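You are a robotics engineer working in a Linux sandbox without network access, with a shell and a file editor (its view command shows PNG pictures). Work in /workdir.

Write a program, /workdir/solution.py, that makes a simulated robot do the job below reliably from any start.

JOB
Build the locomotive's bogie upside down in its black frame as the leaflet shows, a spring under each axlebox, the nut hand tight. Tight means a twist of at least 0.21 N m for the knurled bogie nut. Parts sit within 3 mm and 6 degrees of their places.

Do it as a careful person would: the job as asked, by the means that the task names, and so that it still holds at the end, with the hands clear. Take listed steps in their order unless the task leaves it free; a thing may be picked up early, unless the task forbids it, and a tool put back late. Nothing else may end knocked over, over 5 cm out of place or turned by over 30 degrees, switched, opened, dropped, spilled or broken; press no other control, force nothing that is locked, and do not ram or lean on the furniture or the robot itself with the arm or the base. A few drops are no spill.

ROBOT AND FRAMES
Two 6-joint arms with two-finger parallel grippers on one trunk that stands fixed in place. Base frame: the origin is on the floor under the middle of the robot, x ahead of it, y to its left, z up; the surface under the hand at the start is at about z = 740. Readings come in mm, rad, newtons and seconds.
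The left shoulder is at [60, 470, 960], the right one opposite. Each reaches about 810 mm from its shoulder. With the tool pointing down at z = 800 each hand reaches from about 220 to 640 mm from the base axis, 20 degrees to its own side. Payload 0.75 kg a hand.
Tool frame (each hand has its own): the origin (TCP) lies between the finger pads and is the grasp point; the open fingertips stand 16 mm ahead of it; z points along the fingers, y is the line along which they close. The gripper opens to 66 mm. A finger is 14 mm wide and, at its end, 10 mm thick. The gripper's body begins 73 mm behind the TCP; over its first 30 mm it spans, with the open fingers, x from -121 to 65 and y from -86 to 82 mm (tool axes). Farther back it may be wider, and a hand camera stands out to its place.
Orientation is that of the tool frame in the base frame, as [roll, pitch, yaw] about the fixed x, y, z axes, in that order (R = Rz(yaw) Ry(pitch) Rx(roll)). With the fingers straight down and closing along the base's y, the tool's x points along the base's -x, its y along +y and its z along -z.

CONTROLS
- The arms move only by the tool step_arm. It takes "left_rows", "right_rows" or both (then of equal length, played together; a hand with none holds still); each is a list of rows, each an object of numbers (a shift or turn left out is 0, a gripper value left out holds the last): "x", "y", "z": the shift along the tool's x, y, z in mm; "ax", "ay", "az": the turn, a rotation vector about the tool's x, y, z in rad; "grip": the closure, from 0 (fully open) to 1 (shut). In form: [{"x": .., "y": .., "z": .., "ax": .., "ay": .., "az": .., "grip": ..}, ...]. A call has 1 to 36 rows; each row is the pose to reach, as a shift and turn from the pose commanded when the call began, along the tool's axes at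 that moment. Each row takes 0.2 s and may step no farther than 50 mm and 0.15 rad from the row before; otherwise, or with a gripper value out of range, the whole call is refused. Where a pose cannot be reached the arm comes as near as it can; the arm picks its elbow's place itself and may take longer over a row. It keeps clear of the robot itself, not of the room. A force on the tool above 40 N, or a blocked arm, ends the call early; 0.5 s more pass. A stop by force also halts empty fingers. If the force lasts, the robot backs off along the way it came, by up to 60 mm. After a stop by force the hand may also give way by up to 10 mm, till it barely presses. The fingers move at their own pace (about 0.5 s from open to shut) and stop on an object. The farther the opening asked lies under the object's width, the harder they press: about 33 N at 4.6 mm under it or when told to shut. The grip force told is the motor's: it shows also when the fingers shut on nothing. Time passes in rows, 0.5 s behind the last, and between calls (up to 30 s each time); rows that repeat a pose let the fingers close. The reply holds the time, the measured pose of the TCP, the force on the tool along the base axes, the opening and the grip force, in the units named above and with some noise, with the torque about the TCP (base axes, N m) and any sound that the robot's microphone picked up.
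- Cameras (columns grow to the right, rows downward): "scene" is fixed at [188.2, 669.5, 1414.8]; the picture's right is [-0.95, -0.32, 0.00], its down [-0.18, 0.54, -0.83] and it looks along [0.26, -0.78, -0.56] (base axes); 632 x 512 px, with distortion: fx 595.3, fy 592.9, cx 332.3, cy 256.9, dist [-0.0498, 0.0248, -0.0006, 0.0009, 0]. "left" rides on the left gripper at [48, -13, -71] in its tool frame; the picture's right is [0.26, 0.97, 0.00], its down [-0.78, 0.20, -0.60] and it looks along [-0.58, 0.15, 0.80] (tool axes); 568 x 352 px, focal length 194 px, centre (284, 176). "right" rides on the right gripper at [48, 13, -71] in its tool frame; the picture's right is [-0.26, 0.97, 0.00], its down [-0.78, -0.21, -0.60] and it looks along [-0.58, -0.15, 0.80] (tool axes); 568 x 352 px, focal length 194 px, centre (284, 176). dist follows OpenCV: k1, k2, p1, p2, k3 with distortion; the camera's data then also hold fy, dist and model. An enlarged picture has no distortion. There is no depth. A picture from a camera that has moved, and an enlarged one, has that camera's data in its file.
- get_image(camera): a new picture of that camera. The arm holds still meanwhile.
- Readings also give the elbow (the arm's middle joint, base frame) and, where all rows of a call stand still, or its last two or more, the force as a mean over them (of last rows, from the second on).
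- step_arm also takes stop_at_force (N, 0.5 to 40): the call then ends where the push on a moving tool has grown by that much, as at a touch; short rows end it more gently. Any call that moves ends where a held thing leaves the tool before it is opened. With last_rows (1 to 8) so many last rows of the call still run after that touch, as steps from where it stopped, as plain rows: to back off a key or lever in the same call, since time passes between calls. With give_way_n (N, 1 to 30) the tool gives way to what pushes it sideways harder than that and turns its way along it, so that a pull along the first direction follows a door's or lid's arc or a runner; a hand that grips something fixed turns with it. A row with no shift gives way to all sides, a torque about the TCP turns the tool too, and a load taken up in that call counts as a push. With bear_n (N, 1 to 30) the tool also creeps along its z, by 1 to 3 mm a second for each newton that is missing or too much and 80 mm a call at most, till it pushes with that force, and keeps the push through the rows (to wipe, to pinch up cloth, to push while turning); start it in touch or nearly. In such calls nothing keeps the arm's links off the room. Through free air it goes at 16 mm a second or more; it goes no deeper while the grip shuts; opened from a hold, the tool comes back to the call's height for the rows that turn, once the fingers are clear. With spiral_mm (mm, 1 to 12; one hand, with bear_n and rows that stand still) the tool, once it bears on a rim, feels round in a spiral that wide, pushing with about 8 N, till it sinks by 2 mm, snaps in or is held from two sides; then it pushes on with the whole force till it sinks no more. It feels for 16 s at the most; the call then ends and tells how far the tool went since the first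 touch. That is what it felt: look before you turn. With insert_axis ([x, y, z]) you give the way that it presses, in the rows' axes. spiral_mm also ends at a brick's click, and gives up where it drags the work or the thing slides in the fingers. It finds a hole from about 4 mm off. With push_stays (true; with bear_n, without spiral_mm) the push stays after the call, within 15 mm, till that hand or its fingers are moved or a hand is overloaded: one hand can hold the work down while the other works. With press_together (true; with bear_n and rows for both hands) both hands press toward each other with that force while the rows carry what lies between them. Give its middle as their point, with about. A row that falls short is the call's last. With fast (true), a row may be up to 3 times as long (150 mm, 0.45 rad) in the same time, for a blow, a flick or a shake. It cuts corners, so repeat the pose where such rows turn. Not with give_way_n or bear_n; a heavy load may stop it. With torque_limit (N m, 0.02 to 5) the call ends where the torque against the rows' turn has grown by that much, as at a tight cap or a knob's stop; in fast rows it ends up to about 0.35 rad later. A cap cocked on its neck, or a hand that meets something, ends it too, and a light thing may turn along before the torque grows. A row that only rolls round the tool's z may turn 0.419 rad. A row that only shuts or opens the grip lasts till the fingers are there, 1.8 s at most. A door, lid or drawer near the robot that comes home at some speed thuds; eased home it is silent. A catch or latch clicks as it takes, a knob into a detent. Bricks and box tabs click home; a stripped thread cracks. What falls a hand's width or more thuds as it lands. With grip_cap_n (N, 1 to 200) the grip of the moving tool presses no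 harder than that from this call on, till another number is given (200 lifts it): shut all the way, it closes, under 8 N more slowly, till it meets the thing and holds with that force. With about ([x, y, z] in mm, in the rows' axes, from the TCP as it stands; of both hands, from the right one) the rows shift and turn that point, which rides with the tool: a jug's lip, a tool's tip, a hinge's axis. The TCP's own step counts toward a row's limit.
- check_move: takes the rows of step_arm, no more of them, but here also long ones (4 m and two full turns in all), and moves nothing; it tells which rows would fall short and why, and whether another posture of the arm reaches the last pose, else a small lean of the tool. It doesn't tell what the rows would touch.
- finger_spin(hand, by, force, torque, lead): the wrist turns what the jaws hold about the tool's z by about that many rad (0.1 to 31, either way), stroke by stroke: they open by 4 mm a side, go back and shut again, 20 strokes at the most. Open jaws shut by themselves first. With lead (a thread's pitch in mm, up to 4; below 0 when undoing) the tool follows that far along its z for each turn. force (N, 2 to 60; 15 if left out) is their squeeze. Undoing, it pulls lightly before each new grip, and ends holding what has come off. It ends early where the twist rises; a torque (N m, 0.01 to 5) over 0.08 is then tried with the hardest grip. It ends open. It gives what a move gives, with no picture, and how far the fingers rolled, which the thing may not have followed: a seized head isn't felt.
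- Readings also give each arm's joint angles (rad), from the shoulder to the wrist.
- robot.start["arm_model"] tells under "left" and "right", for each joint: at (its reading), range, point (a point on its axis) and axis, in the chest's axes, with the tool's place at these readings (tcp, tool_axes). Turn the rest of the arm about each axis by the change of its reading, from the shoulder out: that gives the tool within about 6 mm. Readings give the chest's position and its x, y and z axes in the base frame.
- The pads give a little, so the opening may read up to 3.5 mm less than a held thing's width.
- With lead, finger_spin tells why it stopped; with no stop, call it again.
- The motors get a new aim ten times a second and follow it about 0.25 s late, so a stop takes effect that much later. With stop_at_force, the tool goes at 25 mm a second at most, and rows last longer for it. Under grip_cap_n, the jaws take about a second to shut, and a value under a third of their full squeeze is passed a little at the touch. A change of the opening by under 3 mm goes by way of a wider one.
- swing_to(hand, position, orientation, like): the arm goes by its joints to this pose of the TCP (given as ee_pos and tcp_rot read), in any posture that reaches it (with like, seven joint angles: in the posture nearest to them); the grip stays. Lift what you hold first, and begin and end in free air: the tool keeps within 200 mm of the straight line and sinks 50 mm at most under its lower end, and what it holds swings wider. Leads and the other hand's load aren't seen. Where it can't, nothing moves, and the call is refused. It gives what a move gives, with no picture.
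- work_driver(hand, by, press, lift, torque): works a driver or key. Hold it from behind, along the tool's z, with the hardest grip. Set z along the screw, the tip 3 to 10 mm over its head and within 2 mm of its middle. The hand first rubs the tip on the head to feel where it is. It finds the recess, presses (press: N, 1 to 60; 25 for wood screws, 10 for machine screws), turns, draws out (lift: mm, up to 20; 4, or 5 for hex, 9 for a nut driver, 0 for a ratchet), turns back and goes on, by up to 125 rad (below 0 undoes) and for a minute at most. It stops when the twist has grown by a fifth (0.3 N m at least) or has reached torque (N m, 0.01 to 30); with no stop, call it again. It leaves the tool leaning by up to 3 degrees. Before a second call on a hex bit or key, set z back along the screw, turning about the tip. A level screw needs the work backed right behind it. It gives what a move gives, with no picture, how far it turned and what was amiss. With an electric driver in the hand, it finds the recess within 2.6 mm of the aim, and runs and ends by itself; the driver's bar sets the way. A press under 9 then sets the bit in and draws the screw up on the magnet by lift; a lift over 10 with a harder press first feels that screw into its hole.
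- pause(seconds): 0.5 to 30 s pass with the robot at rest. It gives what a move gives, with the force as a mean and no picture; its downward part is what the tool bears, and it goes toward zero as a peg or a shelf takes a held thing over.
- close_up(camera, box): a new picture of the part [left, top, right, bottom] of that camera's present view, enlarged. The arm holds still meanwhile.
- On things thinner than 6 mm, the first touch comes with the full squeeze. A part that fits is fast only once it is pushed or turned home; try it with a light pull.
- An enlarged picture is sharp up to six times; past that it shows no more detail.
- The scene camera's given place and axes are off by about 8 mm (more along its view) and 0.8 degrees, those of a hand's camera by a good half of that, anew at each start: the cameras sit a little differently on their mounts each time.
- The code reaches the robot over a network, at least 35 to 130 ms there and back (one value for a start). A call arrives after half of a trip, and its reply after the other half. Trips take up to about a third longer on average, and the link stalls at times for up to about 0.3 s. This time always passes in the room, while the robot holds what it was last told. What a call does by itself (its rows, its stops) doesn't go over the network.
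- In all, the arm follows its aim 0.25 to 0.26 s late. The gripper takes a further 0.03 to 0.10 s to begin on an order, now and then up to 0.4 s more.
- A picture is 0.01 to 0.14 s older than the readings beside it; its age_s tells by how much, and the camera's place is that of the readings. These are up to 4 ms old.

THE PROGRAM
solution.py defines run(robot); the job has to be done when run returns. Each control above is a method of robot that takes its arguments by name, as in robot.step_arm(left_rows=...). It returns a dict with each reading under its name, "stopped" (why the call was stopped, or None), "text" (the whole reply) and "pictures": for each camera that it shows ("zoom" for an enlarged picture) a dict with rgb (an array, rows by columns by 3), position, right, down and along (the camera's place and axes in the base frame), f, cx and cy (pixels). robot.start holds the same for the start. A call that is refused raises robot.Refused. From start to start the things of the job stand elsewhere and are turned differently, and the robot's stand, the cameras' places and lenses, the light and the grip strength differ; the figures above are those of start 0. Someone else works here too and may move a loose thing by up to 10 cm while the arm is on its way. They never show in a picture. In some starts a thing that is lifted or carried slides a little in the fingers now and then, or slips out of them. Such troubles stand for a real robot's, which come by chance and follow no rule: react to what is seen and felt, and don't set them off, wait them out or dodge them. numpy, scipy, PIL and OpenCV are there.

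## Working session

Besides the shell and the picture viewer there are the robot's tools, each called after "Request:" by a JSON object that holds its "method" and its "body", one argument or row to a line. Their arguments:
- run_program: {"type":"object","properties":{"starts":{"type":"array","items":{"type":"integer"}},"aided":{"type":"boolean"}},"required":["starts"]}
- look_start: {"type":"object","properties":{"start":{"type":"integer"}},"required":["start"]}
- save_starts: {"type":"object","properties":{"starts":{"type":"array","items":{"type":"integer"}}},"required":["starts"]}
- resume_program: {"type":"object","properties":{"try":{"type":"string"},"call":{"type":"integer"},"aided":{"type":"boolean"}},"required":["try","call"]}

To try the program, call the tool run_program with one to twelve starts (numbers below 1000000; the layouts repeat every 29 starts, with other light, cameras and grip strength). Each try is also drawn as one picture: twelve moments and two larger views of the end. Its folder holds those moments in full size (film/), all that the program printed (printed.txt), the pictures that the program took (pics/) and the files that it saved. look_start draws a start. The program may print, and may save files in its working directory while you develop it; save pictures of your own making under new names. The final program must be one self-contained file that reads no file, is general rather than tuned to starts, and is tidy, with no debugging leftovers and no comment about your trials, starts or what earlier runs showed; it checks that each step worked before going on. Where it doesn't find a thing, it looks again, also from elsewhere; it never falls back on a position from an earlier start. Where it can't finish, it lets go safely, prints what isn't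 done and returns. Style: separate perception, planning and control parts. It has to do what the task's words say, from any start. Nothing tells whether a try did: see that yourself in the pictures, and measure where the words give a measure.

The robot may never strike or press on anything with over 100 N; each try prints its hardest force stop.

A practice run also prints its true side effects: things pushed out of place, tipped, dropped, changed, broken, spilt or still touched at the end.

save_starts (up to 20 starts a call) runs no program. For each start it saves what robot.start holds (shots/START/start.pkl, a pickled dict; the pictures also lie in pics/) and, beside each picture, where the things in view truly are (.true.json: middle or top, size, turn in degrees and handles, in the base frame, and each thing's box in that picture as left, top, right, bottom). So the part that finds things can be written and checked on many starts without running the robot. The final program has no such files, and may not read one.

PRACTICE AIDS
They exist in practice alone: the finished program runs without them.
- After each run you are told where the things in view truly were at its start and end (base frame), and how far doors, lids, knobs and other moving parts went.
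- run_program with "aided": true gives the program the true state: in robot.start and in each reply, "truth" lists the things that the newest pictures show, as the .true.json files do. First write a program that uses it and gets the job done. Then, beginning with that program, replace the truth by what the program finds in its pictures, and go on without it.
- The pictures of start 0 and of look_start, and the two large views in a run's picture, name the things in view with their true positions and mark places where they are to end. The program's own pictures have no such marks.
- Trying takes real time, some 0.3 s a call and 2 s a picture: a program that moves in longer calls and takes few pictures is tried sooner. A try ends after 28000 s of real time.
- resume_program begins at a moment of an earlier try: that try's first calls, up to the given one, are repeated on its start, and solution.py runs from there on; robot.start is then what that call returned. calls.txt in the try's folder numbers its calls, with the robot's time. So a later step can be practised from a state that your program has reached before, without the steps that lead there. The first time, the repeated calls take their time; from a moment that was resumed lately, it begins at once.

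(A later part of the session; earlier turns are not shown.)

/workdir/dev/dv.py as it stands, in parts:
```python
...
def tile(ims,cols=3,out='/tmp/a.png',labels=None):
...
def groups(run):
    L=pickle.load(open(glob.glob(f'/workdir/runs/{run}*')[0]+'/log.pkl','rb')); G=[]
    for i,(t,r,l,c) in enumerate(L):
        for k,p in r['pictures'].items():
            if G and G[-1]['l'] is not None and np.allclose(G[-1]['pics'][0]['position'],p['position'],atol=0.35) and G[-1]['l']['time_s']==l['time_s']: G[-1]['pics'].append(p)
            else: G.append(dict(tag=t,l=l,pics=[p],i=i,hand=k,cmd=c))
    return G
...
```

```bash
cd /workdir; cat src/a_geom.py; cat src/c_vision.py
```

```text
import math
import time

import cv2
import numpy as np
from scipy.optimize import least_squares
from scipy.spatial import ConvexHull
from scipy.spatial.transform import Rotation

# ======================================================================================
# Geometry helpers (mm, rad; a pose is a 4 x 4 matrix)
# ======================================================================================

EX, EY, EZ = np.eye(3)
rad = math.radians


def vec(*values):
    return np.array(values, float)


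def norm(v):
    return float(np.linalg.norm(v))


def unit(v):
    v = np.asarray(v, float)
    return v / np.maximum(np.linalg.norm(v, axis=-1, keepdims=True), 1e-12)


def turn(rotvec):
    return cv2.Rodrigues(np.asarray(rotvec, float))[0]


def turn_of(matrix):
    return Rotation.from_matrix(matrix[:3, :3]).as_rotvec()


def rot_x(a):
    c, s = math.cos(a), math.sin(a)
    return np.array([[1, 0, 0], [0, c, -s], [0, s, c]])


def rot_y(a):
    c, s = math.cos(a), math.sin(a)
    return np.array([[c, 0, s], [0, 1, 0], [-s, 0, c]])


def rot_z(a):
    c, s = math.cos(a), math.sin(a)
    return np.array([[c, -s, 0], [s, c, 0], [0, 0, 1]])


def pose(position=(0, 0, 0), rotation=None):
    matrix = np.eye(4)
    matrix[:3, 3] = position
    if rotation is not None:
        matrix[:3, :3] = rotation
    return matrix


def inverse(p):
    return pose(-p[:3, :3].T @ p[:3, 3], p[:3, :3].T)


def apply(p, points):
    return np.asarray(points, float) @ p[:3, :3].T + p[:3, 3]


def shifted(p, shift):
    return pose(p[:3, 3] + shift, p[:3, :3])


def nudged(p, step):
    """The pose shifted by step[:3] and turned about its own origin by step[3:] (outer axes)."""
    return pose(p[:3, 3] + step[:3], turn(step[3:]) @ p[:3, :3])


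def difference(a, b):
    """The step that takes pose b to pose a."""
    return np.r_[a[:3, 3] - b[:3, 3], turn_of(a[:3, :3] @ b[:3, :3].T)]


def blend(a, b, share):
    return nudged(a, share * difference(b, a))


def angle_between(a, b):
    return math.acos(max(-1.0, min(1.0, float(unit(a) @ unit(b)))))


def swing(a, b):
    """The shortest rotation that takes direction a to direction b."""
    axis = np.cross(a, b)
    if norm(axis) < 1e-9:
        axis = np.cross(a, EX if abs(unit(a)[0]) < 0.9 else EY)
    return turn(unit(axis) * angle_between(a, b))


def wrap(angle):
    return (angle + math.pi) % (2 * math.pi) - math.pi


def circle(radius, count):
    a = np.arange(count) * 2 * math.pi / count
    return np.c_[np.cos(a), np.sin(a), np.zeros(count)] * radius


def corners(low, high):
    return np.array([[x, y, z] for x in (low[0], high[0]) for y in (low[1], high[1])
                     for z in (low[2], high[2])], float)


class Shape:
    """A rigid thing made of convex solids, with the edges that a camera sees on it."""

    SKIN = 0.25

    def __init__(self, spacing):
        self.spacing = spacing
        self.hulls, self.planes, self.barrels = [], [], []
        self.points, self.tangents = np.zeros((0, 3)), np.zeros((0, 3))

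    def line(self, a, b):
        a, b = np.asarray(a, float), np.asarray(b, float)
        count = max(1, round(norm(b - a) / self.spacing))
        self.curve(a + np.outer((np.arange(count) + 0.5) / count, b - a), np.tile(b - a, (count, 1)))

    def curve(self, points, tangents):
        self.points = np.vstack([self.points, points])
        self.tangents = np.vstack([self.tangents, unit(tangents)])

    def ring(self, radius, place):
        points = circle(radius, max(12, round(2 * math.pi * radius / self.spacing)))
        self.curve(apply(place, points), np.cross(EZ, points) @ place[:3, :3].T)

    def solid(self, points, edges=True):
        hull = ConvexHull(points)
        self.hulls.append(hull.points[hull.vertices])
        self.planes.append(np.unique(hull.equations.round(6), axis=0))
        for face, neighbours in enumerate(hull.neighbors if edges else ()):
            for corner, other in enumerate(neighbours):
                if other > face and hull.equations[face, :3] @ hull.equations[other, :3] < 0.95:
                    self.line(*hull.points[np.delete(hull.simplices[face], corner)])

    def box(self, low, high, edges=True):
        self.solid(corners(low, high), edges)

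    def lathe(self, profile, place=np.eye(4), rings=None):
        """A convex body of revolution about the z of place; profile lists (radius, z)."""
        self.solid(apply(place, np.vstack([circle(r, 16) + z * EZ for r, z in profile])), edges=False)
        for index in range(len(profile)) if rings is None else rings:
            self.ring(profile[index][0], place @ pose(profile[index][1] * EZ))
        for (r0, z0), (r1, z1) in zip(profile, profile[1:]):
            count = round(abs(z1 - z0) / self.spacing)
            if count and abs(r1 - r0) < 0.2 * abs(z1 - z0):
                share = (np.arange(count) + 0.5) / count
                self.barrels.append((place, r0 + share * (r1 - r0), z0 + share * (z1 - z0)))

    def finish(self):
        """Pack the solids and drop the edges that lie inside the body or flat in its surface."""
        most = max(len(p) for p in self.planes)
        self.packed = np.array([np.vstack([p] + [p[:1]] * (most - len(p))) for p in self.planes], np.float32)
        self.vertices = np.vstack(self.hulls)
        self.low, self.high = self.vertices.min(0), self.vertices.max(0)
        side = unit(np.cross(self.tangents, vec(0.31, 0.53, 0.79)))
        other = np.cross(self.tangents, side)
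        filled = sum((self.distance(self.points + 0.2 * (c * side + s * other)) < 0).astype(int)
                     for c, s, _ in circle(1.0, 24))
        straight = np.abs(self.tangents).max(1) > 0.9999
        keep = (filled < 23) & ~(straight & (abs(filled - 12) <= 1))
        self.points, self.tangents = self.points[keep], self.tangents[keep]
        return self

    def heights(self, points):
        flat = self.packed.reshape(-1, 4)
        values = np.asarray(points, np.float32) @ flat[:, :3].T + flat[:, 3]
        return values.reshape(len(points), *self.packed.shape[:2])

    def distance(self, points):
        """A lower bound of each point's distance from the body (below zero inside)."""
        return self.heights(points).max(2).min(1)

    def hides(self, points, eye, grown=-SKIN):
        """Which of the points the body hides from the eye."""
        start = self.heights(points) - grown
        slope = self.heights([eye]) - grown - start
        with np.errstate(divide="ignore", invalid="ignore"):
            share = -start / slope
        enter = np.where(slope < 0, share, 0).max(2)
        leave = np.where(slope >= 0, share, 1).min(2)
        return (np.minimum(leave, 1) > np.maximum(enter, 0)).any(1)

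    def outline(self, eye):
        """Points and tangents of the edges and contours seen from the eye (own axes)."""
        points, tangents = [self.points], [self.tangents]
        for place, radii, heights in self.barrels:
            local = place[:3, :3].T @ (eye - place[:3, 3])
            reach, bearing = math.hypot(local[0], local[1]), math.atan2(local[1], local[0])
            if reach > 1.05 * radii.max():
                for a in (bearing + np.arccos(radii / reach), bearing - np.arccos(radii / reach)):
                    points.append(apply(place, np.c_[radii * np.cos(a), radii * np.sin(a), heights]))
                    tangents.append(np.tile(place[:3, 2], (len(radii), 1)))
        points, tangents = np.vstack(points), np.vstack(tangents)
        seen = ~self.hides(points, eye)
        return points[seen], tangents[seen]

# ======================================================================================
# Perception: pictures, and fitting a shape's edges to them
# ======================================================================================

class View:
    """One picture, with the pose of its camera (x right, y down, z ahead)."""

    def __init__(self, picture, camera, blur=0.9):
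        self.rgb = picture["rgb"]
        self.f, self.centre = picture["f"], vec(picture["cx"], picture["cy"]) - 0.5
        self.size = vec(self.rgb.shape[1], self.rgb.shape[0])
        self.camera = camera
        self.screens = []
        self.tone = cv2.GaussianBlur(np.log(self.rgb.astype(np.float32) + 25), (0, 0), blur)

    @property
    def eye(self):
        return self.camera[:3, 3]

    def local(self, points):
        return (np.asarray(points, float) - self.eye) @ self.camera[:3, :3]

    def project(self, points):
        local = self.local(points)
        return self.centre + self.f * local[..., :2] / np.maximum(local[..., 2:], 1.0)

    def rays(self, pixels):
        flat = (np.asarray(pixels, float) - self.centre) / self.f
        return unit(np.concatenate([flat, np.ones(flat.shape[:-1] + (1,))], -1)) @ self.camera[:3, :3].T

    def on_level(self, pixels, height):
        rays = self.rays(pixels)
        return self.eye + rays * ((height - self.eye[2]) / np.minimum(rays[..., 2:], -1e-3))

    def sees(self, points, border=3):
        """Which points lie in the picture and behind none of its screens (shape, pose, margin)."""
        pixels = self.project(points)
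        seen = (self.local(points)[:, 2] > 5) & ((pixels > border) & (pixels < self.size - 1 - border)).all(1)
        for shape, place, margin in self.screens:
            if seen.any():
                back = inverse(place)
                seen[seen] = ~shape.hides(apply(back, points[seen]), apply(back, self.eye), margin)
        return seen

    def sample(self, image, pixels):
        grid = np.asarray(pixels, np.float32)
        return cv2.remap(image, grid[..., 0], grid[..., 1], cv2.INTER_LINEAR, borderMode=cv2.BORDER_REPLICATE)

    def edges_of(self, shape, place):
        """The shape's visible edge points: in space, in the picture, and their normals there."""
        points, tangents = shape.outline(apply(inverse(place), self.eye))
        points, tangents = apply(place, points), tangents @ place[:3, :3].T
        seen = self.sees(points)
        points, tangents = points[seen], tangents[seen]
        pixels = self.project(points)
        along = self.project(points + 0.1 * tangents) - pixels
        scale = 0.1 * self.f / self.local(points)[:, 2]
        keep = np.linalg.norm(along, axis=1) > 0.3 * scale
        along = unit(along[keep])
        return points[keep], pixels[keep], np.c_[-along[:, 1], along[:, 0]]

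    def contrast(self, pixels, normals, reach):
        """How strongly the picture changes across each edge point, at each offset within reach."""
        offsets = np.arange(-reach - 2, reach + 3)
        line = pixels[:, None] + offsets[None, :, None] * normals[:, None]
        along = 1.5 * np.c_[normals[:, 1], -normals[:, 0]][:, None]
        ahead, behind = self.sample(self.tone, line + along), self.sample(self.tone, line - along)
        profile = (ahead + behind + self.sample(self.tone, line)) / 3
        across = np.linalg.norm(profile[:, 2:] - profile[:, :-2], axis=2) / 2
        lengthwise = np.linalg.norm(ahead - behind, axis=2)[:, 1:-1] / 3
        return np.maximum(across - lengthwise, 0)

    def nearest_edges(self, pixels, normals, reach):
        """For each point, the offset of the likeliest edge along its normal and its weight."""
        strength = self.contrast(pixels, normals, reach)
        before, here, after = strength[:, :-2], strength[:, 1:-1], strength[:, 2:]
        offsets = np.arange(-reach, reach + 1)
        weight = here ** 2 / (here ** 2 + EDGE_CONTRAST ** 2)
        merit = np.sqrt(here) * weight * (here >= before) * (here > after) * np.exp(-1.5 * (offsets / reach) ** 2)
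        rows, best = np.arange(len(pixels)), merit.argmax(1)
        b, h, a = before[rows, best], here[rows, best], after[rows, best]
        fine = np.clip(0.5 * (a - b) / np.maximum(2 * h - a - b, 1e-6), -0.5, 0.5)
        return offsets[best] + fine, weight[rows, best] * (merit[rows, best] > 0)

    def pixel_rates(self, points, normals):
        """How each point's pixel moves along its normal as the point moves in space."""
        local = self.local(points)
        rates = np.c_[normals, -(normals * local[:, :2]).sum(1) / local[:, 2]] * (self.f / local[:, 2:])
        return rates @ self.camera[:3, :3].T


EDGE_CONTRAST = 0.03


def spread(shift, angle):
    """The information matrix of a pose known to these deviations (each a number or three)."""
    return np.diag(1 / np.r_[np.ones(3) * shift, np.ones(3) * angle] ** 2)


class Fit:
    """A fitted pose, the share of the shape's edges that the pictures bear out, and their number."""

    def __init__(self, place, score, count, information=None):
        self.pose, self.score, self.count, self.information = place, score, count, information


def fit_edges(shape, place, views, prior, reaches=(8, 5, 3, 3, 2), expected=None):
    """Move the shape till its edges lie on those of the views; prior ties it to the expected pose."""
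    expected = place if expected is None else expected
    score, count, information = 0.0, 0, np.zeros((6, 6))
    for reach in reaches:
        rates, offsets, weights = [np.zeros((0, 6))], [np.zeros(0)], [np.zeros(0)]
        for view in views:
            points, pixels, normals = view.edges_of(shape, place)
            if len(points):
                offset, weight = view.nearest_edges(pixels, normals, reach)
                rate = view.pixel_rates(points, normals)
                rates.append(np.c_[rate, np.cross(points - place[:3, 3], rate)])
                offsets.append(offset)
                weights.append(weight)
        rates, offsets, weights = np.vstack(rates), np.concatenate(offsets), np.concatenate(weights)
        if len(offsets) < 8:
            return Fit(place, 0.0, 0, information)
        pull, step = prior @ difference(expected, place), np.zeros(6)
        for width in (0.6 * reach, 0.45 * reach, 0.35 * reach):
            robust = weights / (1 + ((offsets - rates @ step) / width) ** 2) ** 2
            weighted = rates * (robust / (1.5 * max(width, 1.0)) ** 2)[:, None]
            information = weighted.T @ rates
            step = np.linalg.solve(information + prior, weighted.T @ offsets + pull)
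        place = nudged(place, step)
        score = float(np.mean(weights * np.exp(-0.5 * ((offsets - rates @ step) / 1.2) ** 2)))
        count = len(offsets)
    return Fit(place, score, count, information)


def slide_search(shape, place, view, reach, most=300):
    """The shape slid across the view, by up to reach pixels, to where most edges bear it out."""
    points, pixels, normals = view.edges_of(shape, place)
    if len(points) < 8:
        return Fit(place, 0.0, 0)
    pick = np.linspace(0, len(points) - 1, min(most, len(points))).astype(int)
    maps = edge_maps(view)
    bins = np.round(np.arctan2(normals[pick, 1], normals[pick, 0]) / math.pi * len(maps)).astype(int) % len(maps)
    reach = min(int(reach), EDGE_MAP_RIM)
    total = np.zeros((2 * reach + 1, 2 * reach + 1), np.float32)
    for (u, v), index in zip(np.round(pixels[pick]).astype(int) + EDGE_MAP_RIM, bins):
        total += maps[index][v - reach:v + reach + 1, u - reach:u + reach + 1]
    v, u = np.unravel_index(total.argmax(), total.shape)
    middle = points.mean(0)
    ray = view.rays(view.project(middle) + vec(u - reach, v - reach))
    shift = view.eye + ray * norm(middle - view.eye) - middle
    return Fit(shifted(place, shift), float(total[v, u]) / len(pick), len(points))


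EDGE_MAP_RIM = 160


def edge_maps(view, count=12):
    """For each edge direction, how near each pixel is to a clear edge of that direction."""
    if not hasattr(view, "maps"):
        gx, gy = cv2.Sobel(view.tone, -1, 1, 0) / 8, cv2.Sobel(view.tone, -1, 0, 1) / 8
        xx, xy, yy = (cv2.GaussianBlur((a * b).sum(2), (0, 0), 0.8) for a, b in ((gx, gx), (gx, gy), (gy, gy)))
        power = np.sqrt((xx - yy) ** 2 + 4 * xy ** 2)
        weight = power / (power + (1.5 * EDGE_CONTRAST) ** 2)
        direction = 0.5 * np.arctan2(2 * xy, xx - yy)
        view.maps = []
        for index in range(count):
            agree = weight * np.exp(-(np.sin(direction - index * math.pi / count) / 0.3) ** 2)
            agree = cv2.GaussianBlur(cv2.dilate(agree.astype(np.float32), np.ones((3, 3))), (0, 0), 1.0)
            view.maps.append(np.pad(agree, EDGE_MAP_RIM))
    return view.maps
```

```bash
cd /workdir; for f in dev/*.py; do echo "#### $f"; cat $f; done; ls shots shots/0 shots/0/pics; ls runs/007_start0/pics | head -50
```

```text
#### dev/dv.py
import pickle, sys, glob, os
from scipy.spatial import cKDTree
np.set_printoptions(precision=2, suppress=True, linewidth=200)
def cam_of(p): return pose(p['position'], Rotation.from_matrix(np.array([p['right'],p['down'],p['along']]).T).as_matrix())
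def tool_of(l,h): return pose(l[h+'_ee_pos'], Rotation.from_euler('xyz',l[h+'_tcp_rot']).as_matrix())
def draw(view, items, scale=1, gain=1.0):
    im=cv2.resize(np.clip(255*(view.rgb/255.)**gain,0,255).astype(np.uint8),None,fx=scale,fy=scale,interpolation=cv2.INTER_CUBIC)
    for shape,place in items:
        _,px,n=view.edges_of(shape,place)
        for u,v in (px+0.5)*scale-0.5: cv2.circle(im,(int(round(u*8)),int(round(v*8))),6,(0,255,0),-1,cv2.LINE_AA,3)
    return im
def tile(ims,cols=3,out='/tmp/a.png',labels=None):
    h=max(i.shape[0] for i in ims); w=max(i.shape[1] for i in ims)
    W=np.zeros((h*((len(ims)+cols-1)//cols),w*min(cols,len(ims)),3),np.uint8)
    for k,i in enumerate(ims):
        i=np.ascontiguousarray(i)
        if i.ndim==2: i=np.dstack([i]*3)
        if labels: cv2.putText(i,str(labels[k]),(3,14),0,0.45,(255,255,0),1)
        W[(k//cols)*h:(k//cols)*h+i.shape[0],(k%cols)*w:(k%cols)*w+i.shape[1]]=i
    cv2.imwrite(out,W[:,:,::-1])
def groups(run):
    L=pickle.load(open(glob.glob(f'/workdir/runs/{run}*')[0]+'/log.pkl','rb')); G=[]
    for i,(t,r,l,c) in enumerate(L):
        for k,p in r['pictures'].items():
            if G and G[-1]['l'] is not None and np.allclose(G[-1]['pics'][0]['position'],p['position'],atol=0.35) and G[-1]['l']['time_s']==l['time_s']: G[-1]['pics'].append(p)
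            else: G.append(dict(tag=t,l=l,pics=[p],i=i,hand=k,cmd=c))
    return G
def fit_dims(make, P, free, obs, iters=6, prior=None, reach=(6,4,3,3,3,2,2,2), verbose=True, damp=1.0):
    """obs: list of [views, pose]; refines poses in place and returns dims"""
    P=dict(P); prior=spread(20,0.2) if prior is None else prior
    for it in range(iters):
        S=make(**P); SS=[make(**{**P,k:P[k]+0.05}) for k in free]
        n=len(free); H=np.zeros((n+6*len(obs),)*2); g=np.zeros(len(H)); sc=[]
        for j,o in enumerate(obs):
            f=fit_edges(S,o[1],o[0],prior,reaches=(reach[it],)*2); o[1]=f.pose; sc.append(f.score)
            for v in o[0]:
                pts,px,nr=v.edges_of(S,o[1])
                if len(pts)<5: continue
                off,w=v.nearest_edges(px,nr,reach[it]); rate=v.pixel_rates(pts,nr)
                back=inverse(o[1]); loc=apply(back,pts); eye=apply(back,v.eye)
                p0,t0=S.outline(eye); t=t0[cKDTree(p0).query(loc)[1]]
                J=np.zeros((len(pts),len(H)))
                feat=lambda p,t: np.c_[p,3*t*t,3*t*np.roll(t,1,1)]
                for k,S2 in enumerate(SS):
                    p2,t2=S2.outline(eye); idx=cKDTree(feat(p2,t2)).query(feat(loc,t))[1]; d=p2[idx]-loc
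                    d-=t*(d*t).sum(1,keepdims=True); d[np.linalg.norm(d,axis=1)>0.15]=0
                    J[:,k]=(rate*(d@o[1][:3,:3].T)).sum(1)/0.05
                J[:,n+6*j:n+6*j+6]=np.c_[rate,np.cross(pts-o[1][:3,3],rate)]
                w=w/(1+(off/(0.5*reach[it]))**2)**2
                H+=(J*w[:,None]).T@J; g+=(J*w[:,None]).T@off
            H[n+6*j:n+6*j+6,n+6*j:n+6*j+6]+=prior
        H[:n,:n]+=np.eye(n)*damp
        d=np.linalg.solve(H,g)
        for k,key in enumerate(free): P[key]+=d[k]
        for j,o in enumerate(obs): o[1]=nudged(o[1],d[n+6*j:n+6*j+6])
    sd=np.sqrt(np.diag(np.linalg.inv(H)))
    if verbose: print('scores',np.array(sc)); print(', '.join('%s=%.2f(%.2f)'%(k,P[k],sd[i]) for i,k in enumerate(free)))
    return P
#### dev/exp_base.py
import numpy as np, pickle, os, time
from scipy.spatial.transform import Rotation as Rot
np.set_printoptions(precision=2, suppress=True, linewidth=200)
def R_of(rpy): return Rot.from_euler('xyz', rpy).as_matrix()
def down(yaw=0.0, lean=0.0, lean_dir=0.0):
    R0=np.diag([-1.,1,-1])
    ax=np.array([np.sin(lean_dir),-np.cos(lean_dir),0])
    return Rot.from_rotvec(ax*lean).as_matrix()@Rot.from_euler('z',yaw).as_matrix()@R0
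class X:
    def __init__(s, robot):
        s.r=robot; s.last=robot.start; s.log=[]
        s.cmd={h:s.pose(h) for h in ('left','right')}
    def pose(s,h): return np.array(s.last[h+'_ee_pos']), R_of(s.last[h+'_tcp_rot'])
    def rec(s,r,tag=''):
        if 'left_ee_pos' in r: s.last=r
        s.log.append((tag,{k:v for k,v in r.items()},{k:v for k,v in s.last.items() if k not in('pictures','text')}, dict(s.cmd)))
        return r
    def go(s,h,p,R,grip=None,step=30,rstep=0.12,hold=0,tag='',**kw):
        p=np.array(p,float)
        p0,R0=s.cmd[h]
        d=R0.T@(p-p0); w=Rot.from_matrix(R0.T@R).as_rotvec()
        n=max(1,int(np.ceil(max(np.linalg.norm(d)/step,np.linalg.norm(w)/rstep))))
        if n+hold>36:
            s.go(h,(p+p0)/2,R0@Rot.from_rotvec(w/2).as_matrix(),grip,step,rstep,**kw)
            return s.go(h,p,R,grip,step,rstep,hold,tag,**kw)
        rows=[]
        for i in list(range(1,n+1))+[n]*hold:
            t=i/n
            row=dict(zip(('x','y','z','ax','ay','az'),[float(v) for v in np.r_[d*t,w*t]]))
            if grip is not None: row['grip']=grip
            rows.append(row)
        s.cmd[h]=(p,R)
        r=s.rec(s.r.step_arm(**{h+'_rows':rows},**kw),tag)
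        return r
    def err(s,h):
        p,R=s.pose(h); pc,Rc=s.cmd[h]
        return p-pc, np.degrees(Rot.from_matrix(R@Rc.T).as_rotvec())
    def img(s,c,tag=''): return s.rec(s.r.get_image(camera=c),tag)['pictures'][c]
    def zoom(s,c,box,tag=''): return s.rec(s.r.close_up(camera=c,box=[float(b) for b in box]),tag)['pictures']['zoom']
    def zoom_at(s,c,pic,P,mag,tag=''):
        d=np.array(P)-pic['position']; z=d@pic['along']
        u=pic['cx']+pic['f']*(d@pic['right'])/z; v=pic['cy']+pic['f']*(d@pic['down'])/z
        H,W=pic['rgb'].shape[:2]; w=W/mag/2; hh=H/mag/2
        u=np.clip(u,w,W-w); v=np.clip(v,hh,H-hh)
        return s.zoom(c,[u-w,v-hh,u+w,v+hh],tag)
    def save(s,name='log.pkl'): pickle.dump(s.log,open(name,'wb'))
#### dev/kin.py
def rz(a): c,s=np.cos(a),np.sin(a); return np.array([[c,-s,0],[s,c,0],[0,0,1.]])
def ry(a): c,s=np.cos(a),np.sin(a); return np.array([[c,0,s],[0,1,0],[-s,0,c]])
SH={'left':np.array([60,470,960.]),'right':np.array([60,-470,960.])}
SG={'left':-1,'right':1}
def fk(h,q):
    s=SG[h]; R1=rz(s*q[0]); R2=R1@ry(q[1]); e=SH[h]+R2@[60,0,300]; R3=R2@ry(q[3]); w=e+R3@[0,0,300]
    R=R3@rz(s*q[4])@ry(q[5])@rz(s*q[6]); return w+R[:,2]*199.7,R
def ik(h,p,R):
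    s=SG[h]; w=np.array(p)-R[:,2]*199.7-SH[h]; a=np.arctan2(w[1],w[0]); r=np.hypot(w[0],w[1]); d=np.linalg.norm(w)
    L1=np.hypot(60,300); L2=300; c=(d*d-L1*L1-L2*L2)/(2*L1*L2)
    if abs(c)>1: return None
    b=np.arccos(c); t=np.arctan2(r,w[2])-np.arctan2(L2*np.sin(b),L1+L2*c); o=np.arctan2(60,300)
    q2=t-o; q4=b+o; M=(rz(a)@ry(q2+q4)).T@R
    return np.array([s*a,q2,0,q4,s*np.arctan2(M[1,2],M[0,2]),np.arccos(M[2,2]),s*np.arctan2(M[2,1],-M[2,0])])
#### dev/m_frame.py
for f in ('src/a_geom.py','src/c_vision.py','dev/dv.py'): exec(open('/workdir/'+f).read())
def make(L=91.6,W=35.85,Wi=24.05,H=51.7,s0=48.4,s1=71.6,fl=13.7,e0=84.2,e1=91.6,ez0=0.4,ez1=16.7,cx=21.9,cz=21.4,sr=4,sh=78,px=60,py=30,pr=3.7,ph=7.3,pt=2.3,dr=2.6,dh=7.3,dt=1.5,st=2.6,z0=0.4):
    S=Shape(1.5)
    for s in (1,-1):
        S.box((-L,s*Wi,z0),(L,s*W,fl)); S.box((-s0,s*Wi,fl),(s0,s*W,H))
        S.box((s*e0,-Wi,ez0),(s*e1,Wi,ez1))
        S.lathe([(dr,H),(dr,H+dh-2),(dt,H+dh)],pose((0,s*py,0)),rings=[2])
        for t in (1,-1):
            S.box((t*s1,s*Wi,fl),(t*L,s*W,H))
            S.lathe([(pr,fl),(pr,fl+ph-2),(pt,fl+ph)],pose((t*px,s*py,0)),rings=[2])
    S.box((-cx,-Wi,z0),(cx,Wi,cz)); S.lathe([(sr,cz),(sr,sh-1.5),(st,sh)],rings=[2])
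    return S.finish()
if __name__=='__main__':
    G=groups('004')[:4]; S=make(); T0=pose((499,-334,740),rot_z(rad(-14))); ims=[]; obs=[]
    for g in G:
        vs=[View(p,cam_of(p)) for p in g['pics']]
        best=max((slide_search(S,shifted(pose(T0[:3,3],turn(vs[0].camera[:3,2]*a)@T0[:3,:3]),EZ*dz),vs[0],40) for a in np.radians([-4,-2,0,2,4]) for dz in (-10,0,10)),key=lambda f:f.score)
        f=fit_edges(S,best.pose,vs[:1],spread(20,0.1),(6,5,4,3,3,3)); f=fit_edges(S,f.pose,vs[:2],spread(20,0.1),(6,5,4,3,3,3))
        print(best.score,f.score,difference(f.pose,T0)*[1,1,1,57,57,57]); obs.append([vs,f.pose])
        ims+=[draw(v,[(S,f.pose)],gain=0.7) for v in vs[1:4]]
    pickle.dump([o[1] for o in obs],open('/tmp/fp.pkl','wb'))
    tile(ims[:9])
#### dev/m_parts.py
for f in ('src/a_geom.py','src/c_vision.py','dev/dv.py'): exec(open('/workdir/'+f).read())
import inspect
def defaults(m): return {k:v.default for k,v in inspect.signature(m).parameters.items()}
def axlebox(L=15,W=9.5,Wi=6.5,H=22,B=11,Hb=21.5,r=5.5,zc=16,tz=5,tx=2,ty=1.5,ch=1.0):
    S=Shape(0.7)
    arc=[(r*math.cos(a),zc-r*math.sin(a)) for a in np.linspace(0,math.pi/2,6)]
    for s in (1,-1):
        for (x0,z0),(x1,z1) in zip(arc,arc[1:]):
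            S.solid([(s*x,y,z) for y in (-W,W) for x,z in ((x0,z0),(x1,z1),(x0,0.01),(x1,0.01))],edges=False)
            for y in (-W,W): S.line((s*x0,y,z0),(s*x1,y,z1))
        S.solid([(s*x,y,z) for y in (-Wi,Wi) for x,z in ((r,0),(B-tx,0),(B,tz),(B,Hb),(r+ch,Hb),(r,Hb-ch*2))])
        for t in (1,-1):
            S.solid([(s*x,t*y,z) for x in (r,L) for y,z in ((W,0),(Wi+ty,0),(Wi,tz),(Wi,H),(W,H))])
        S.line((-r,s*W,0),(r,s*W,0))
    return S.finish()
AX=pose(rotation=rot_x(-math.pi/2))
def wheels(R=39,Rt=36,Ro=35.5,Ri=30,yi=43,yf=45,yo=53,rj=5,rc=6.5,yc=15):
    S=Shape(2.0)
    S.lathe([(rj,-yi),(rj,-yc-2)],AX,rings=[]);S.lathe([(rj,yc+2),(rj,yi)],AX,rings=[]); S.lathe([(rc,-yc),(rc,yc)],AX,rings=[])
    for s in (1,-1):
        P=pose(rotation=rot_x(-s*math.pi/2))
        S.lathe([(R,yi),(R,yf)],P); S.lathe([(Rt,yf),(Ro,yo)],P,rings=[1]); S.ring(Ri,P@pose(EZ*yi)); S.ring(Ri,P@pose(EZ*yo))
    return S.finish()
def keep(L=88,W=36,Wi=24,Wo=36,X=18,H=8,Hb=5,r=4.7,rd=3.2,py=30):
    S=Shape(1.5)
    S.box((-X,-W,0),(X,W,H)); S.ring(r,pose(EZ*H))
    for s in (1,-1):
        S.ring(rd,pose((0,s*py,H)))
        for t in (1,-1): S.box((t*X,s*Wi,0),(t*L,s*Wo,Hb))
    return S.finish()
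def washer(R=11.5,H=4,r=4.7):
    S=Shape(0.7); S.lathe([(R,0),(R,H)]); S.ring(r,pose(EZ*H)); S.ring(r,pose()); return S.finish()
def nut(R=14,H=18,h=5,rc=10,r=4.7):
    S=Shape(0.8); S.lathe([(R,h),(R,H)]); S.lathe([(rc,0),(rc,h)],rings=[0]); S.ring(r,pose(EZ*H)); S.ring(r,pose()); return S.finish()
def place(S,g,T0,k=0,reach=60,prior=spread(10,0.06)):
    vs=[View(p,cam_of(p),blur=0.9) for p in g['pics']]; v=vs[k]
    best=max((slide_search(S,pose(T0[:3,3]+unit(T0[:3,3]-v.eye)*dz,rot_z(a)@T0[:3,:3]),v,reach) for a in np.radians([-6,-3,0,3,6]) for dz in (-10,-5,0,5,10)),key=lambda f:f.score)
    f=fit_edges(S,best.pose,[v],prior,(8,6,5,4,3,3,3))
    return [vs[k:],f.pose]
#### dev/sheet.py
import sys
from PIL import Image, ImageDraw
def sheet(files, out='/tmp/a.png', cols=3, scale=1.0, rot=0):
    ims=[Image.open(f).convert('RGB') for f in files]
    if rot: ims=[i.rotate(rot,expand=True) for i in ims]
    ims=[i.resize((int(i.width*scale),int(i.height*scale)),Image.LANCZOS) for i in ims]
    w=max(i.width for i in ims); h=max(i.height for i in ims)
    W=Image.new('RGB',(w*min(cols,len(ims)),h*((len(ims)+cols-1)//cols)))
    for k,i in enumerate(ims):
        ImageDraw.Draw(i).text((2,2),files[k].split('/')[-1],fill=(255,255,0))
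        W.paste(i,((k%cols)*w,(k//cols)*h))
    W.save(out)
if __name__=='__main__':
    import glob
    run=sys.argv[1]; cols=int(sys.argv[2]); scale=float(sys.argv[3])
    d=glob.glob(f'/workdir/runs/{run}*')[0]
    files=[]
    for a in sys.argv[4:]:
        lo,hi=(a.split('-')+[a])[:2] if '-' in a else (a,a)
        for n in range(int(lo),int(hi)+1): files+=sorted(glob.glob(f'{d}/pics/{n:03d}_*.png'))
    sheet(files,cols=cols,scale=scale)
shots:
0
1
10
11
12
13
14
2
3
4
5
6
7
8
9

shots/0:
pics
start.pkl

shots/0/pics:
000_left.json
000_left.png
000_left.true.json
000_right.json
000_right.png
000_right.true.json
000_scene.json
000_scene.png
000_scene.true.json
000_left.json
000_left.png
000_right.json
000_right.png
000_scene.json
000_scene.png
008_zoom.json
008_zoom.png
009_right.json
009_right.png
011_zoom.json
011_zoom.png
012_right.json
012_right.png
014_zoom.json
014_zoom.png
015_right.json
015_right.png
018_zoom.json
018_zoom.png
019_right.json
019_right.png
021_zoom.json
021_zoom.png
022_right.json
022_right.png
025_zoom.json
025_zoom.png
```

View /workdir/start0/pics/000_scene.png

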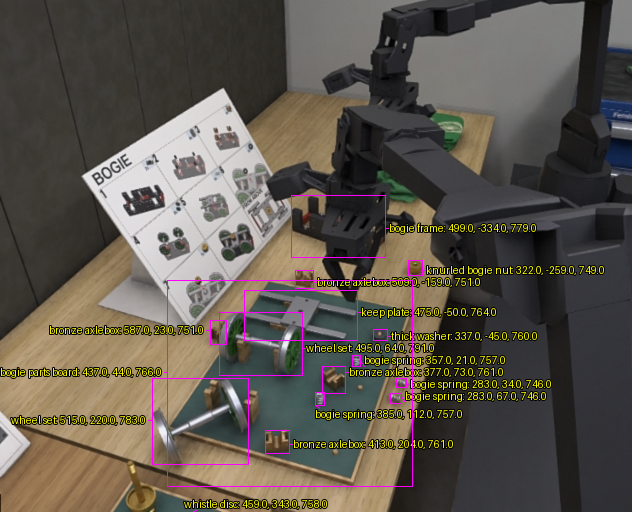

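View /workdir/start0/pics/000_right.png

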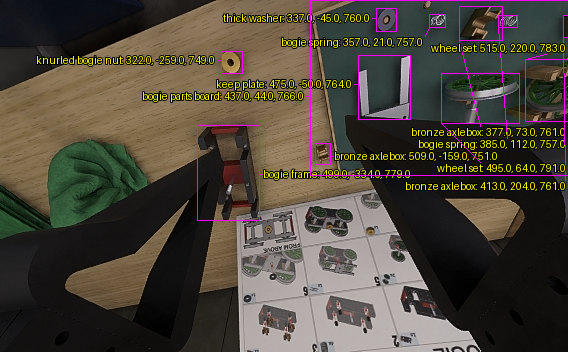

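```bash
cd /workdir; cat shots/0/pics/000_scene.true.json | head -c 2500; echo; python3 - <<'E'
import json,glob,pickle
for s in range(15):
    T={}
    for f in glob.glob(f'shots/{s}/pics/*.true.json'):
        d=json.load(open(f))
        for t in (d if isinstance(d,list) else d['things']):
            T[(t['name'],tuple(t.get('middle',t.get('top',[0,0,0]))))]=t
    print(s,len(T))
    if s==1:
        for k,t in T.items(): print({a:b for a,b in t.items() if a!='box'})
E
```

```text
{"time_s": 0.0, "things": [{"name": "bogie frame", "centre": [499.0, -334.0, 779.0], "size": [184.0, 72.0, 78.0], "yaw": -14.0, "tilt": 0, "foot_top_z": [740.0, 818.0], "box": [291, 195, 385, 257]}, {"name": "bogie spring", "centre": [357.0, 21.0, 757.0], "size": [12.0, 12.0, 14.0], "yaw": 173.0, "tilt": 0, "foot_top_z": [750.0, 764.0], "box": [352, 355, 360, 366]}, {"name": "bronze axlebox", "centre": [377.0, 73.0, 761.0], "size": [30.0, 19.0, 22.0], "yaw": -30.0, "tilt": 0, "foot_top_z": [750.0, 772.0], "box": [322, 366, 345, 393]}, {"name": "bogie spring", "centre": [283.0, 34.0, 746.0], "size": [12.0, 12.0, 14.0], "yaw": -90.0, "tilt": 90, "foot_top_z": [738.0, 753.0], "box": [396, 378, 406, 387]}, {"name": "bronze axlebox", "centre": [509.0, -159.0, 751.0], "size": [30.0, 19.0, 22.0], "yaw": 3.0, "tilt": 0, "foot_top_z": [740.0, 762.0], "box": [295, 270, 313, 288]}, {"name": "bogie spring", "centre": [385.0, 112.0, 757.0], "size": [12.0, 12.0, 14.0], "yaw": -91.0, "tilt": 0, "foot_top_z": [750.0, 764.0], "box": [315, 392, 324, 405]}, {"name": "bronze axlebox", "centre": [587.0, 23.0, 751.0], "size": [30.0, 19.0, 22.0], "yaw": -115.0, "tilt": 0, "foot_top_z": [740.0, 762.0], "box": [210, 320, 226, 344]}, {"name": "bogie spring", "centre": [283.0, 67.0, 746.0], "size": [12.0, 12.0, 14.0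], "yaw": -90.0, "tilt": 90, "foot_top_z": [738.0, 753.0], "box": [390, 393, 401, 403]}, {"name": "bronze axlebox", "centre": [413.0, 204.0, 761.0], "size": [30.0, 19.0, 22.0], "yaw": 25.0, "tilt": 0, "foot_top_z": [750.0, 772.0], "box": [265, 430, 289, 453]}, {"name": "wheel set", "centre": [515.0, 220.0, 783.0], "size": [78.0, 106.0, 78.0], "yaw": 138.0, "tilt": 11, "foot_top_z": [733.0, 834.0], "box": [152, 378, 248, 464]}, {"name": "wheel set", "centre": [495.0, 64.0, 791.0], "size": [78.0, 106.0, 78.0], "yaw": -90.0, "tilt": 11, "foot_top_z": [745.0, 837.0], "box": [219, 312, 302, 375]}, {"name": "keep plate", "centre": [475.0, -50.0, 764.0], "size": [176.0, 72.0, 8.0], "yaw": 0.0, "tilt": 0, "foot_top_z": [760.0, 768.0], "box": [244, 290, 357, 340]}, {"name": "thick washer", "centre": [337.0, -45.0, 760.0], "size": [23.0, 23.0, 4.0], "yaw": -90.0, "tilt": 0, "foot_top_z": [758.0, 762.0], "box": [373, 329, 387, 340]}, {"name": "knurled bogie nut", "centre": [322.0, -259.0, 749.0], "size": [28.0, 28.0, 18.0], "yaw": 37.0, "tilt": 0, "foot_top_z": [740.0, 758.0], "box": [408, 260, 422, 275]}, {"name": "bogie parts board", "centre": [437.0, 44.0, 766.0], "size": [360.0,
0 9
1 9
{'name': 'bogie frame', 'centre': [538.0, -312.0, 779.0], 'size': [184.0, 72.0, 78.0], 'yaw': -115.0, 'tilt': 0, 'foot_top_z': [740.0, 818.0]}
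{'name': 'bogie spring', 'centre': [579.0, -166.0, 747.0], 'size': [12.0, 12.0, 14.0], 'yaw': -35.0, 'tilt': 0, 'foot_top_z': [740.0, 754.0]}
{'name': 'bronze axlebox', 'centre': [395.0, 99.0, 761.0], 'size': [30.0, 19.0, 22.0], 'yaw': -168.0, 'tilt': 0, 'foot_top_z': [750.0, 772.0]}
{'name': 'wheel set', 'centre': [545.0, 65.0, 791.0], 'size': [78.0, 106.0, 78.0], 'yaw': -90.0, 'tilt': 8, 'foot_top_z': [747.0, 835.0]}
{'name': 'keep plate', 'centre': [525.0, -50.0, 764.0], 'size': [176.0, 72.0, 8.0], 'yaw': 0.0, 'tilt': 0, 'foot_top_z': [760.0, 768.0]}
{'name': 'thick washer', 'centre': [387.0, -45.0, 760.0], 'size': [23.0, 23.0, 4.0], 'yaw': -90.0, 'tilt': 0, 'foot_top_z': [758.0, 762.0]}
{'name': 'knurled bogie nut', 'centre': [347.0, -176.0, 749.0], 'size': [28.0, 28.0, 18.0], 'yaw': 84.0, 'tilt': 0, 'foot_top_z': [740.0, 758.0]}
{'name': 'bogie parts board', 'centre': [487.0, 45.0, 766.0], 'size': [360.0, 270.0, 53.0], 'yaw': -90.0, 'tilt': 0, 'foot_top_z': [740.0, 793.0]}
{'name': 'whistle disc', 'centre': [509.0, 343.0, 758.0], 'size': [28.0, 28.0, 16.0], 'yaw': -90.0, 'tilt': 0, 'foot_top_z': [750.0, 766.0]}
2 9
3 10
4 10
5 9
6 9
7 8
8 8
9 9
10 9
11 9
12 9
13 9
14 8
```

```bash
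cd /workdir; cat > dev/truth.py <<'E'
import json,glob
def truth(s):
    T={}
    for f in glob.glob(f'/workdir/shots/{s}/pics/*.true.json'):
        for t in json.load(open(f))['things']: T[(t['name'],tuple(t['centre']))]=t
    return list(T.values())
if __name__=='__main__':
    short={'bogie frame':'F','bogie spring':'s','bronze axlebox':'a','wheel set':'W','knurled bogie nut':'n','bogie parts board':'B'}
    for s in range(15):
        T=sorted(truth(s),key=lambda t:t['name'])
        print(s,' '.join('%s(%d,%d,%d%s)'%(short[t['name']],*t['centre'],(' y%d'%t['yaw'] if short[t['name']] in 'FW' else '')+(' t%d'%t['tilt'] if t['tilt'] and short[t['name']]!='W' else '')) for t in T if t['name'] in short))
E
python3 dev/truth.py
```

```text
0 F(499,-334,779 y-14) B(437,44,766) s(357,21,757) s(283,34,746 t90) s(385,112,757) s(283,67,746 t90) a(377,73,761) a(509,-159,751) a(587,23,751) a(413,204,761) n(322,-259,749) W(515,220,783 y138) W(495,64,791 y-90)
1 F(538,-312,779 y-115) B(487,45,766) s(619,85,757 t6) s(346,20,747) s(525,-142,747) s(579,-166,747) a(397,54,761) a(450,248,749 t90) a(333,136,751) a(395,99,761) n(347,-176,749) W(545,170,791 y-90) W(545,65,791 y-90)
2 F(512,-227,779 y10) B(487,45,766) s(343,-9,747) s(341,114,747) s(345,199,746 t90) s(323,-105,747) a(400,175,761) a(642,153,751) a(427,104,761) a(317,238,751) n(479,-128,759) W(545,169,791 y-90) W(545,64,791 y-90)
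3 F(393,-369,779 y-94) B(437,-5,766) s(261,-135,747) s(279,-59,747) s(511,-232,747) a(407,32,761) a(475,-166,761) a(568,-198,756 t21) a(290,179,751) n(378,-166,759) W(495,119,791 y-90) W(495,14,791 y-90)
4 F(405,-324,779 y-48) B(437,45,766) s(524,31,757) s(477,-148,746 t90) s(594,134,747) a(392,154,761) a(580,215,758 t29) a(293,90,757 t29) a(414,-143,758 t35) n(334,-171,749) W(476,268,779 y94) W(435,113,789 y-90)
5 F(458,-433,779 y80) B(437,-55,766) s(376,39,757) s(278,-268,747) s(368,105,757) s(394,-209,757) a(321,106,761) a(315,45,761) a(519,-252,751) a(399,-12,761) n(312,-334,749) W(547,140,779 y73) W(495,-36,791 y-90)
6 F(366,-264,779 y10) B(437,45,766) s(287,65,747) s(341,51,757) s(553,-188,747) s(382,24,757) a(294,143,758 t28) a(412,-165,749 t90) a(396,251,751) a(341,-173,751) n(278,21,749) W(536,194,783 y-172) W(495,64,791 y-90)
7 F(491,-363,779 y-163) B(487,45,766) s(592,164,757) s(583,235,747) s(358,-157,747) s(442,255,747) a(405,247,751) a(341,-56,757 t24) a(354,216,761 t6) a(605,60,761) n(316,74,749) W(501,145,789 y-1) W(468,-219,779 y43)
8 F(515,-371,779 y162) B(487,45,766) s(373,241,746 t90) s(337,274,747) s(597,-130,757) s(501,-147,747) a(380,153,761) a(541,256,751) a(329,-45,751) a(325,63,751) n(580,-267,749) W(545,170,791 y-90) W(545,65,791 y-90)
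9 F(573,-409,779 y-179) B(537,-5,766) s(504,120,757) s(391,-97,747) s(378,-197,747) s(493,-229,747) a(375,82,749 t90) a(555,81,761) a(475,-284,751) a(381,-155,751) n(476,28,759) W(631,209,779 y-100) W(595,15,791 y-90)
10 F(523,-347,779 y-12) B(487,45,766) s(514,219,757) s(379,62,757) s(326,95,747) s(413,-165,747) a(467,-126,761) a(447,199,761) a(477,-175,751) a(349,-168,751) n(342,-104,752 t49) W(598,220,783 y90) W(545,64,791 y-90)
11 F(499,-284,779 y-64) B(487,45,766) s(451,18,757) s(334,264,747) s(344,-110,746 t90) s(374,40,757) a(429,121,761) a(320,-148,751) a(331,11,751) a(494,240,756 t20) n(356,-233,749) W(545,169,791 y-90) W(545,64,791 y-90)
12 F(425,-239,779 y25) B(437,45,766) s(268,105,747) s(380,71,757) s(362,-126,757) s(579,-110,746 t90) a(451,201,761) a(588,16,751) a(405,-128,761) a(318,138,761) n(491,-152,754 t90) W(641,319,779 y-118) W(495,64,791 y-90)
13 F(560,-377,779 y38) B(587,45,766) s(439,254,747) s(529,-117,757) s(518,90,757) s(684,-247,747) a(546,127,761) a(473,47,761) a(443,133,757 t26) a(486,-162,751) n(441,-115,750 t11) W(661,237,783 y67) W(645,65,791 y-90)
14 F(417,-207,779 y8) B(487,45,766) s(344,137,746 t90) s(389,112,757) s(562,232,747) a(389,210,761) a(569,-189,751) a(334,-25,751) a(336,236,751) n(327,66,749) W(545,169,791 y-90) W(545,64,791 y-90)
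```

```bash
cd /workdir; cat runs/007_start0/printed.txt | tail -20; python3 - <<'E'
exec(open('dev/m_parts.py').read())
G=groups('007')
for g in G: print(g['tag'],g['i'],g['hand'],len(g['pics']),[round(p['f']) for p in g['pics']],g['l']['right_finger_gap'])
ims=[]
for g in G:
    if g['tag']=='tip': ims+=[np.clip(255*(p['rgb']/255.)**0.6,0,255).astype(np.uint8) for p in g['pics']]
tile(ims[:12],3)
E
```

```text
it found no way there; nothing moved
it found no way there; nothing moved
it found no way there; nothing moved
stopped in row 17 (right hand): the force on the tool changed by as much as was asked; the commanded pose now lies on the row's line, as far along as the tool got [379.0, -420.9, 756.3] [2.9, 0.4, -0.9] [-1.  -0.9 16.3] 17.8
's z of: [3.142, -2.793]
chest position: [-0.0, 0.1, 960.1]
chest axes: [[1.0, 0.0, 0.0001], [0.0, 1.0, -0.0001], [-0.0001, 0.0001, 1.0]]
stopped in row 17 (right hand): the force on the tool changed by as much as was asked; the commanded pose now lies on the row's line, as far along as the tool got
0 None [378.9, -420.9, 756.4] [6.4, 1.0, -1.5] [-0.1  0.   0.1] 19.1
-2 None [378.9, -420.9, 756.3] [4.6, 1.0, 3.8] [-0.1  0.   2. ] 20.3
-4 None [379.0, -420.9, 756.3] [1.9, 0.6, 7.0] [0. 0. 4.] 21.5
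-6 None [379.0, -420.9, 756.1] [0.0, -0.2, 13.9] [0.  0.  5.8] 22.8
-8 None [379.1, -421.0, 756.0] [-2.6, -0.7, 20.7] [ 0.1 -0.1  7.7] 24.0
-10 None [379.2, -421.1, 755.9] [-6.2, -1.5, 27.8] [ 0.2 -0.2  9.6] 25.2
-14 stopped in row 3 (right hand): the force on the tool passed its limit at 48 N (the readings are from after the stop); the commanded pose is now the measured one [378.4, -417.4, 756.2] [-0.9, 2.4, 1.9] [-0.6  3.5 13.9] 26.2
-18 None [378.7, -417.6, 755.9] [-5.1, 1.6, 17.6] [-0.3  3.3 17.6] 27.4
-10 None [376.7, -420.8, 756.3] [1.3, 0.5, -7.8] [-2.3  0.1 10. ] 28.5
0 None [376.0, -421.0, 764.4] [4.9, 1.1, -7.5] [-3.  -0.1  8.1] 29.7
10 None [376.5, -420.9, 775.0] [5.4, 0.4, -8.1] [-2.5  0.   8.7] 30.9
20 None [375.0, -421.1, 783.9] [1.0, -0.2, -7.7] [-4.  -0.2  7.6] 32.1
tip 3 zoom 2 [580, 194] 65.9
tip 6 zoom 2 [580, 194] 43.1
tip 9 zoom 2 [580, 194] 20.1
tip 12 zoom 2 [580, 194] 10.1
tip 15 zoom 2 [580, 194] 0.1
touch 18 zoom 1 [3537] 0.1
```

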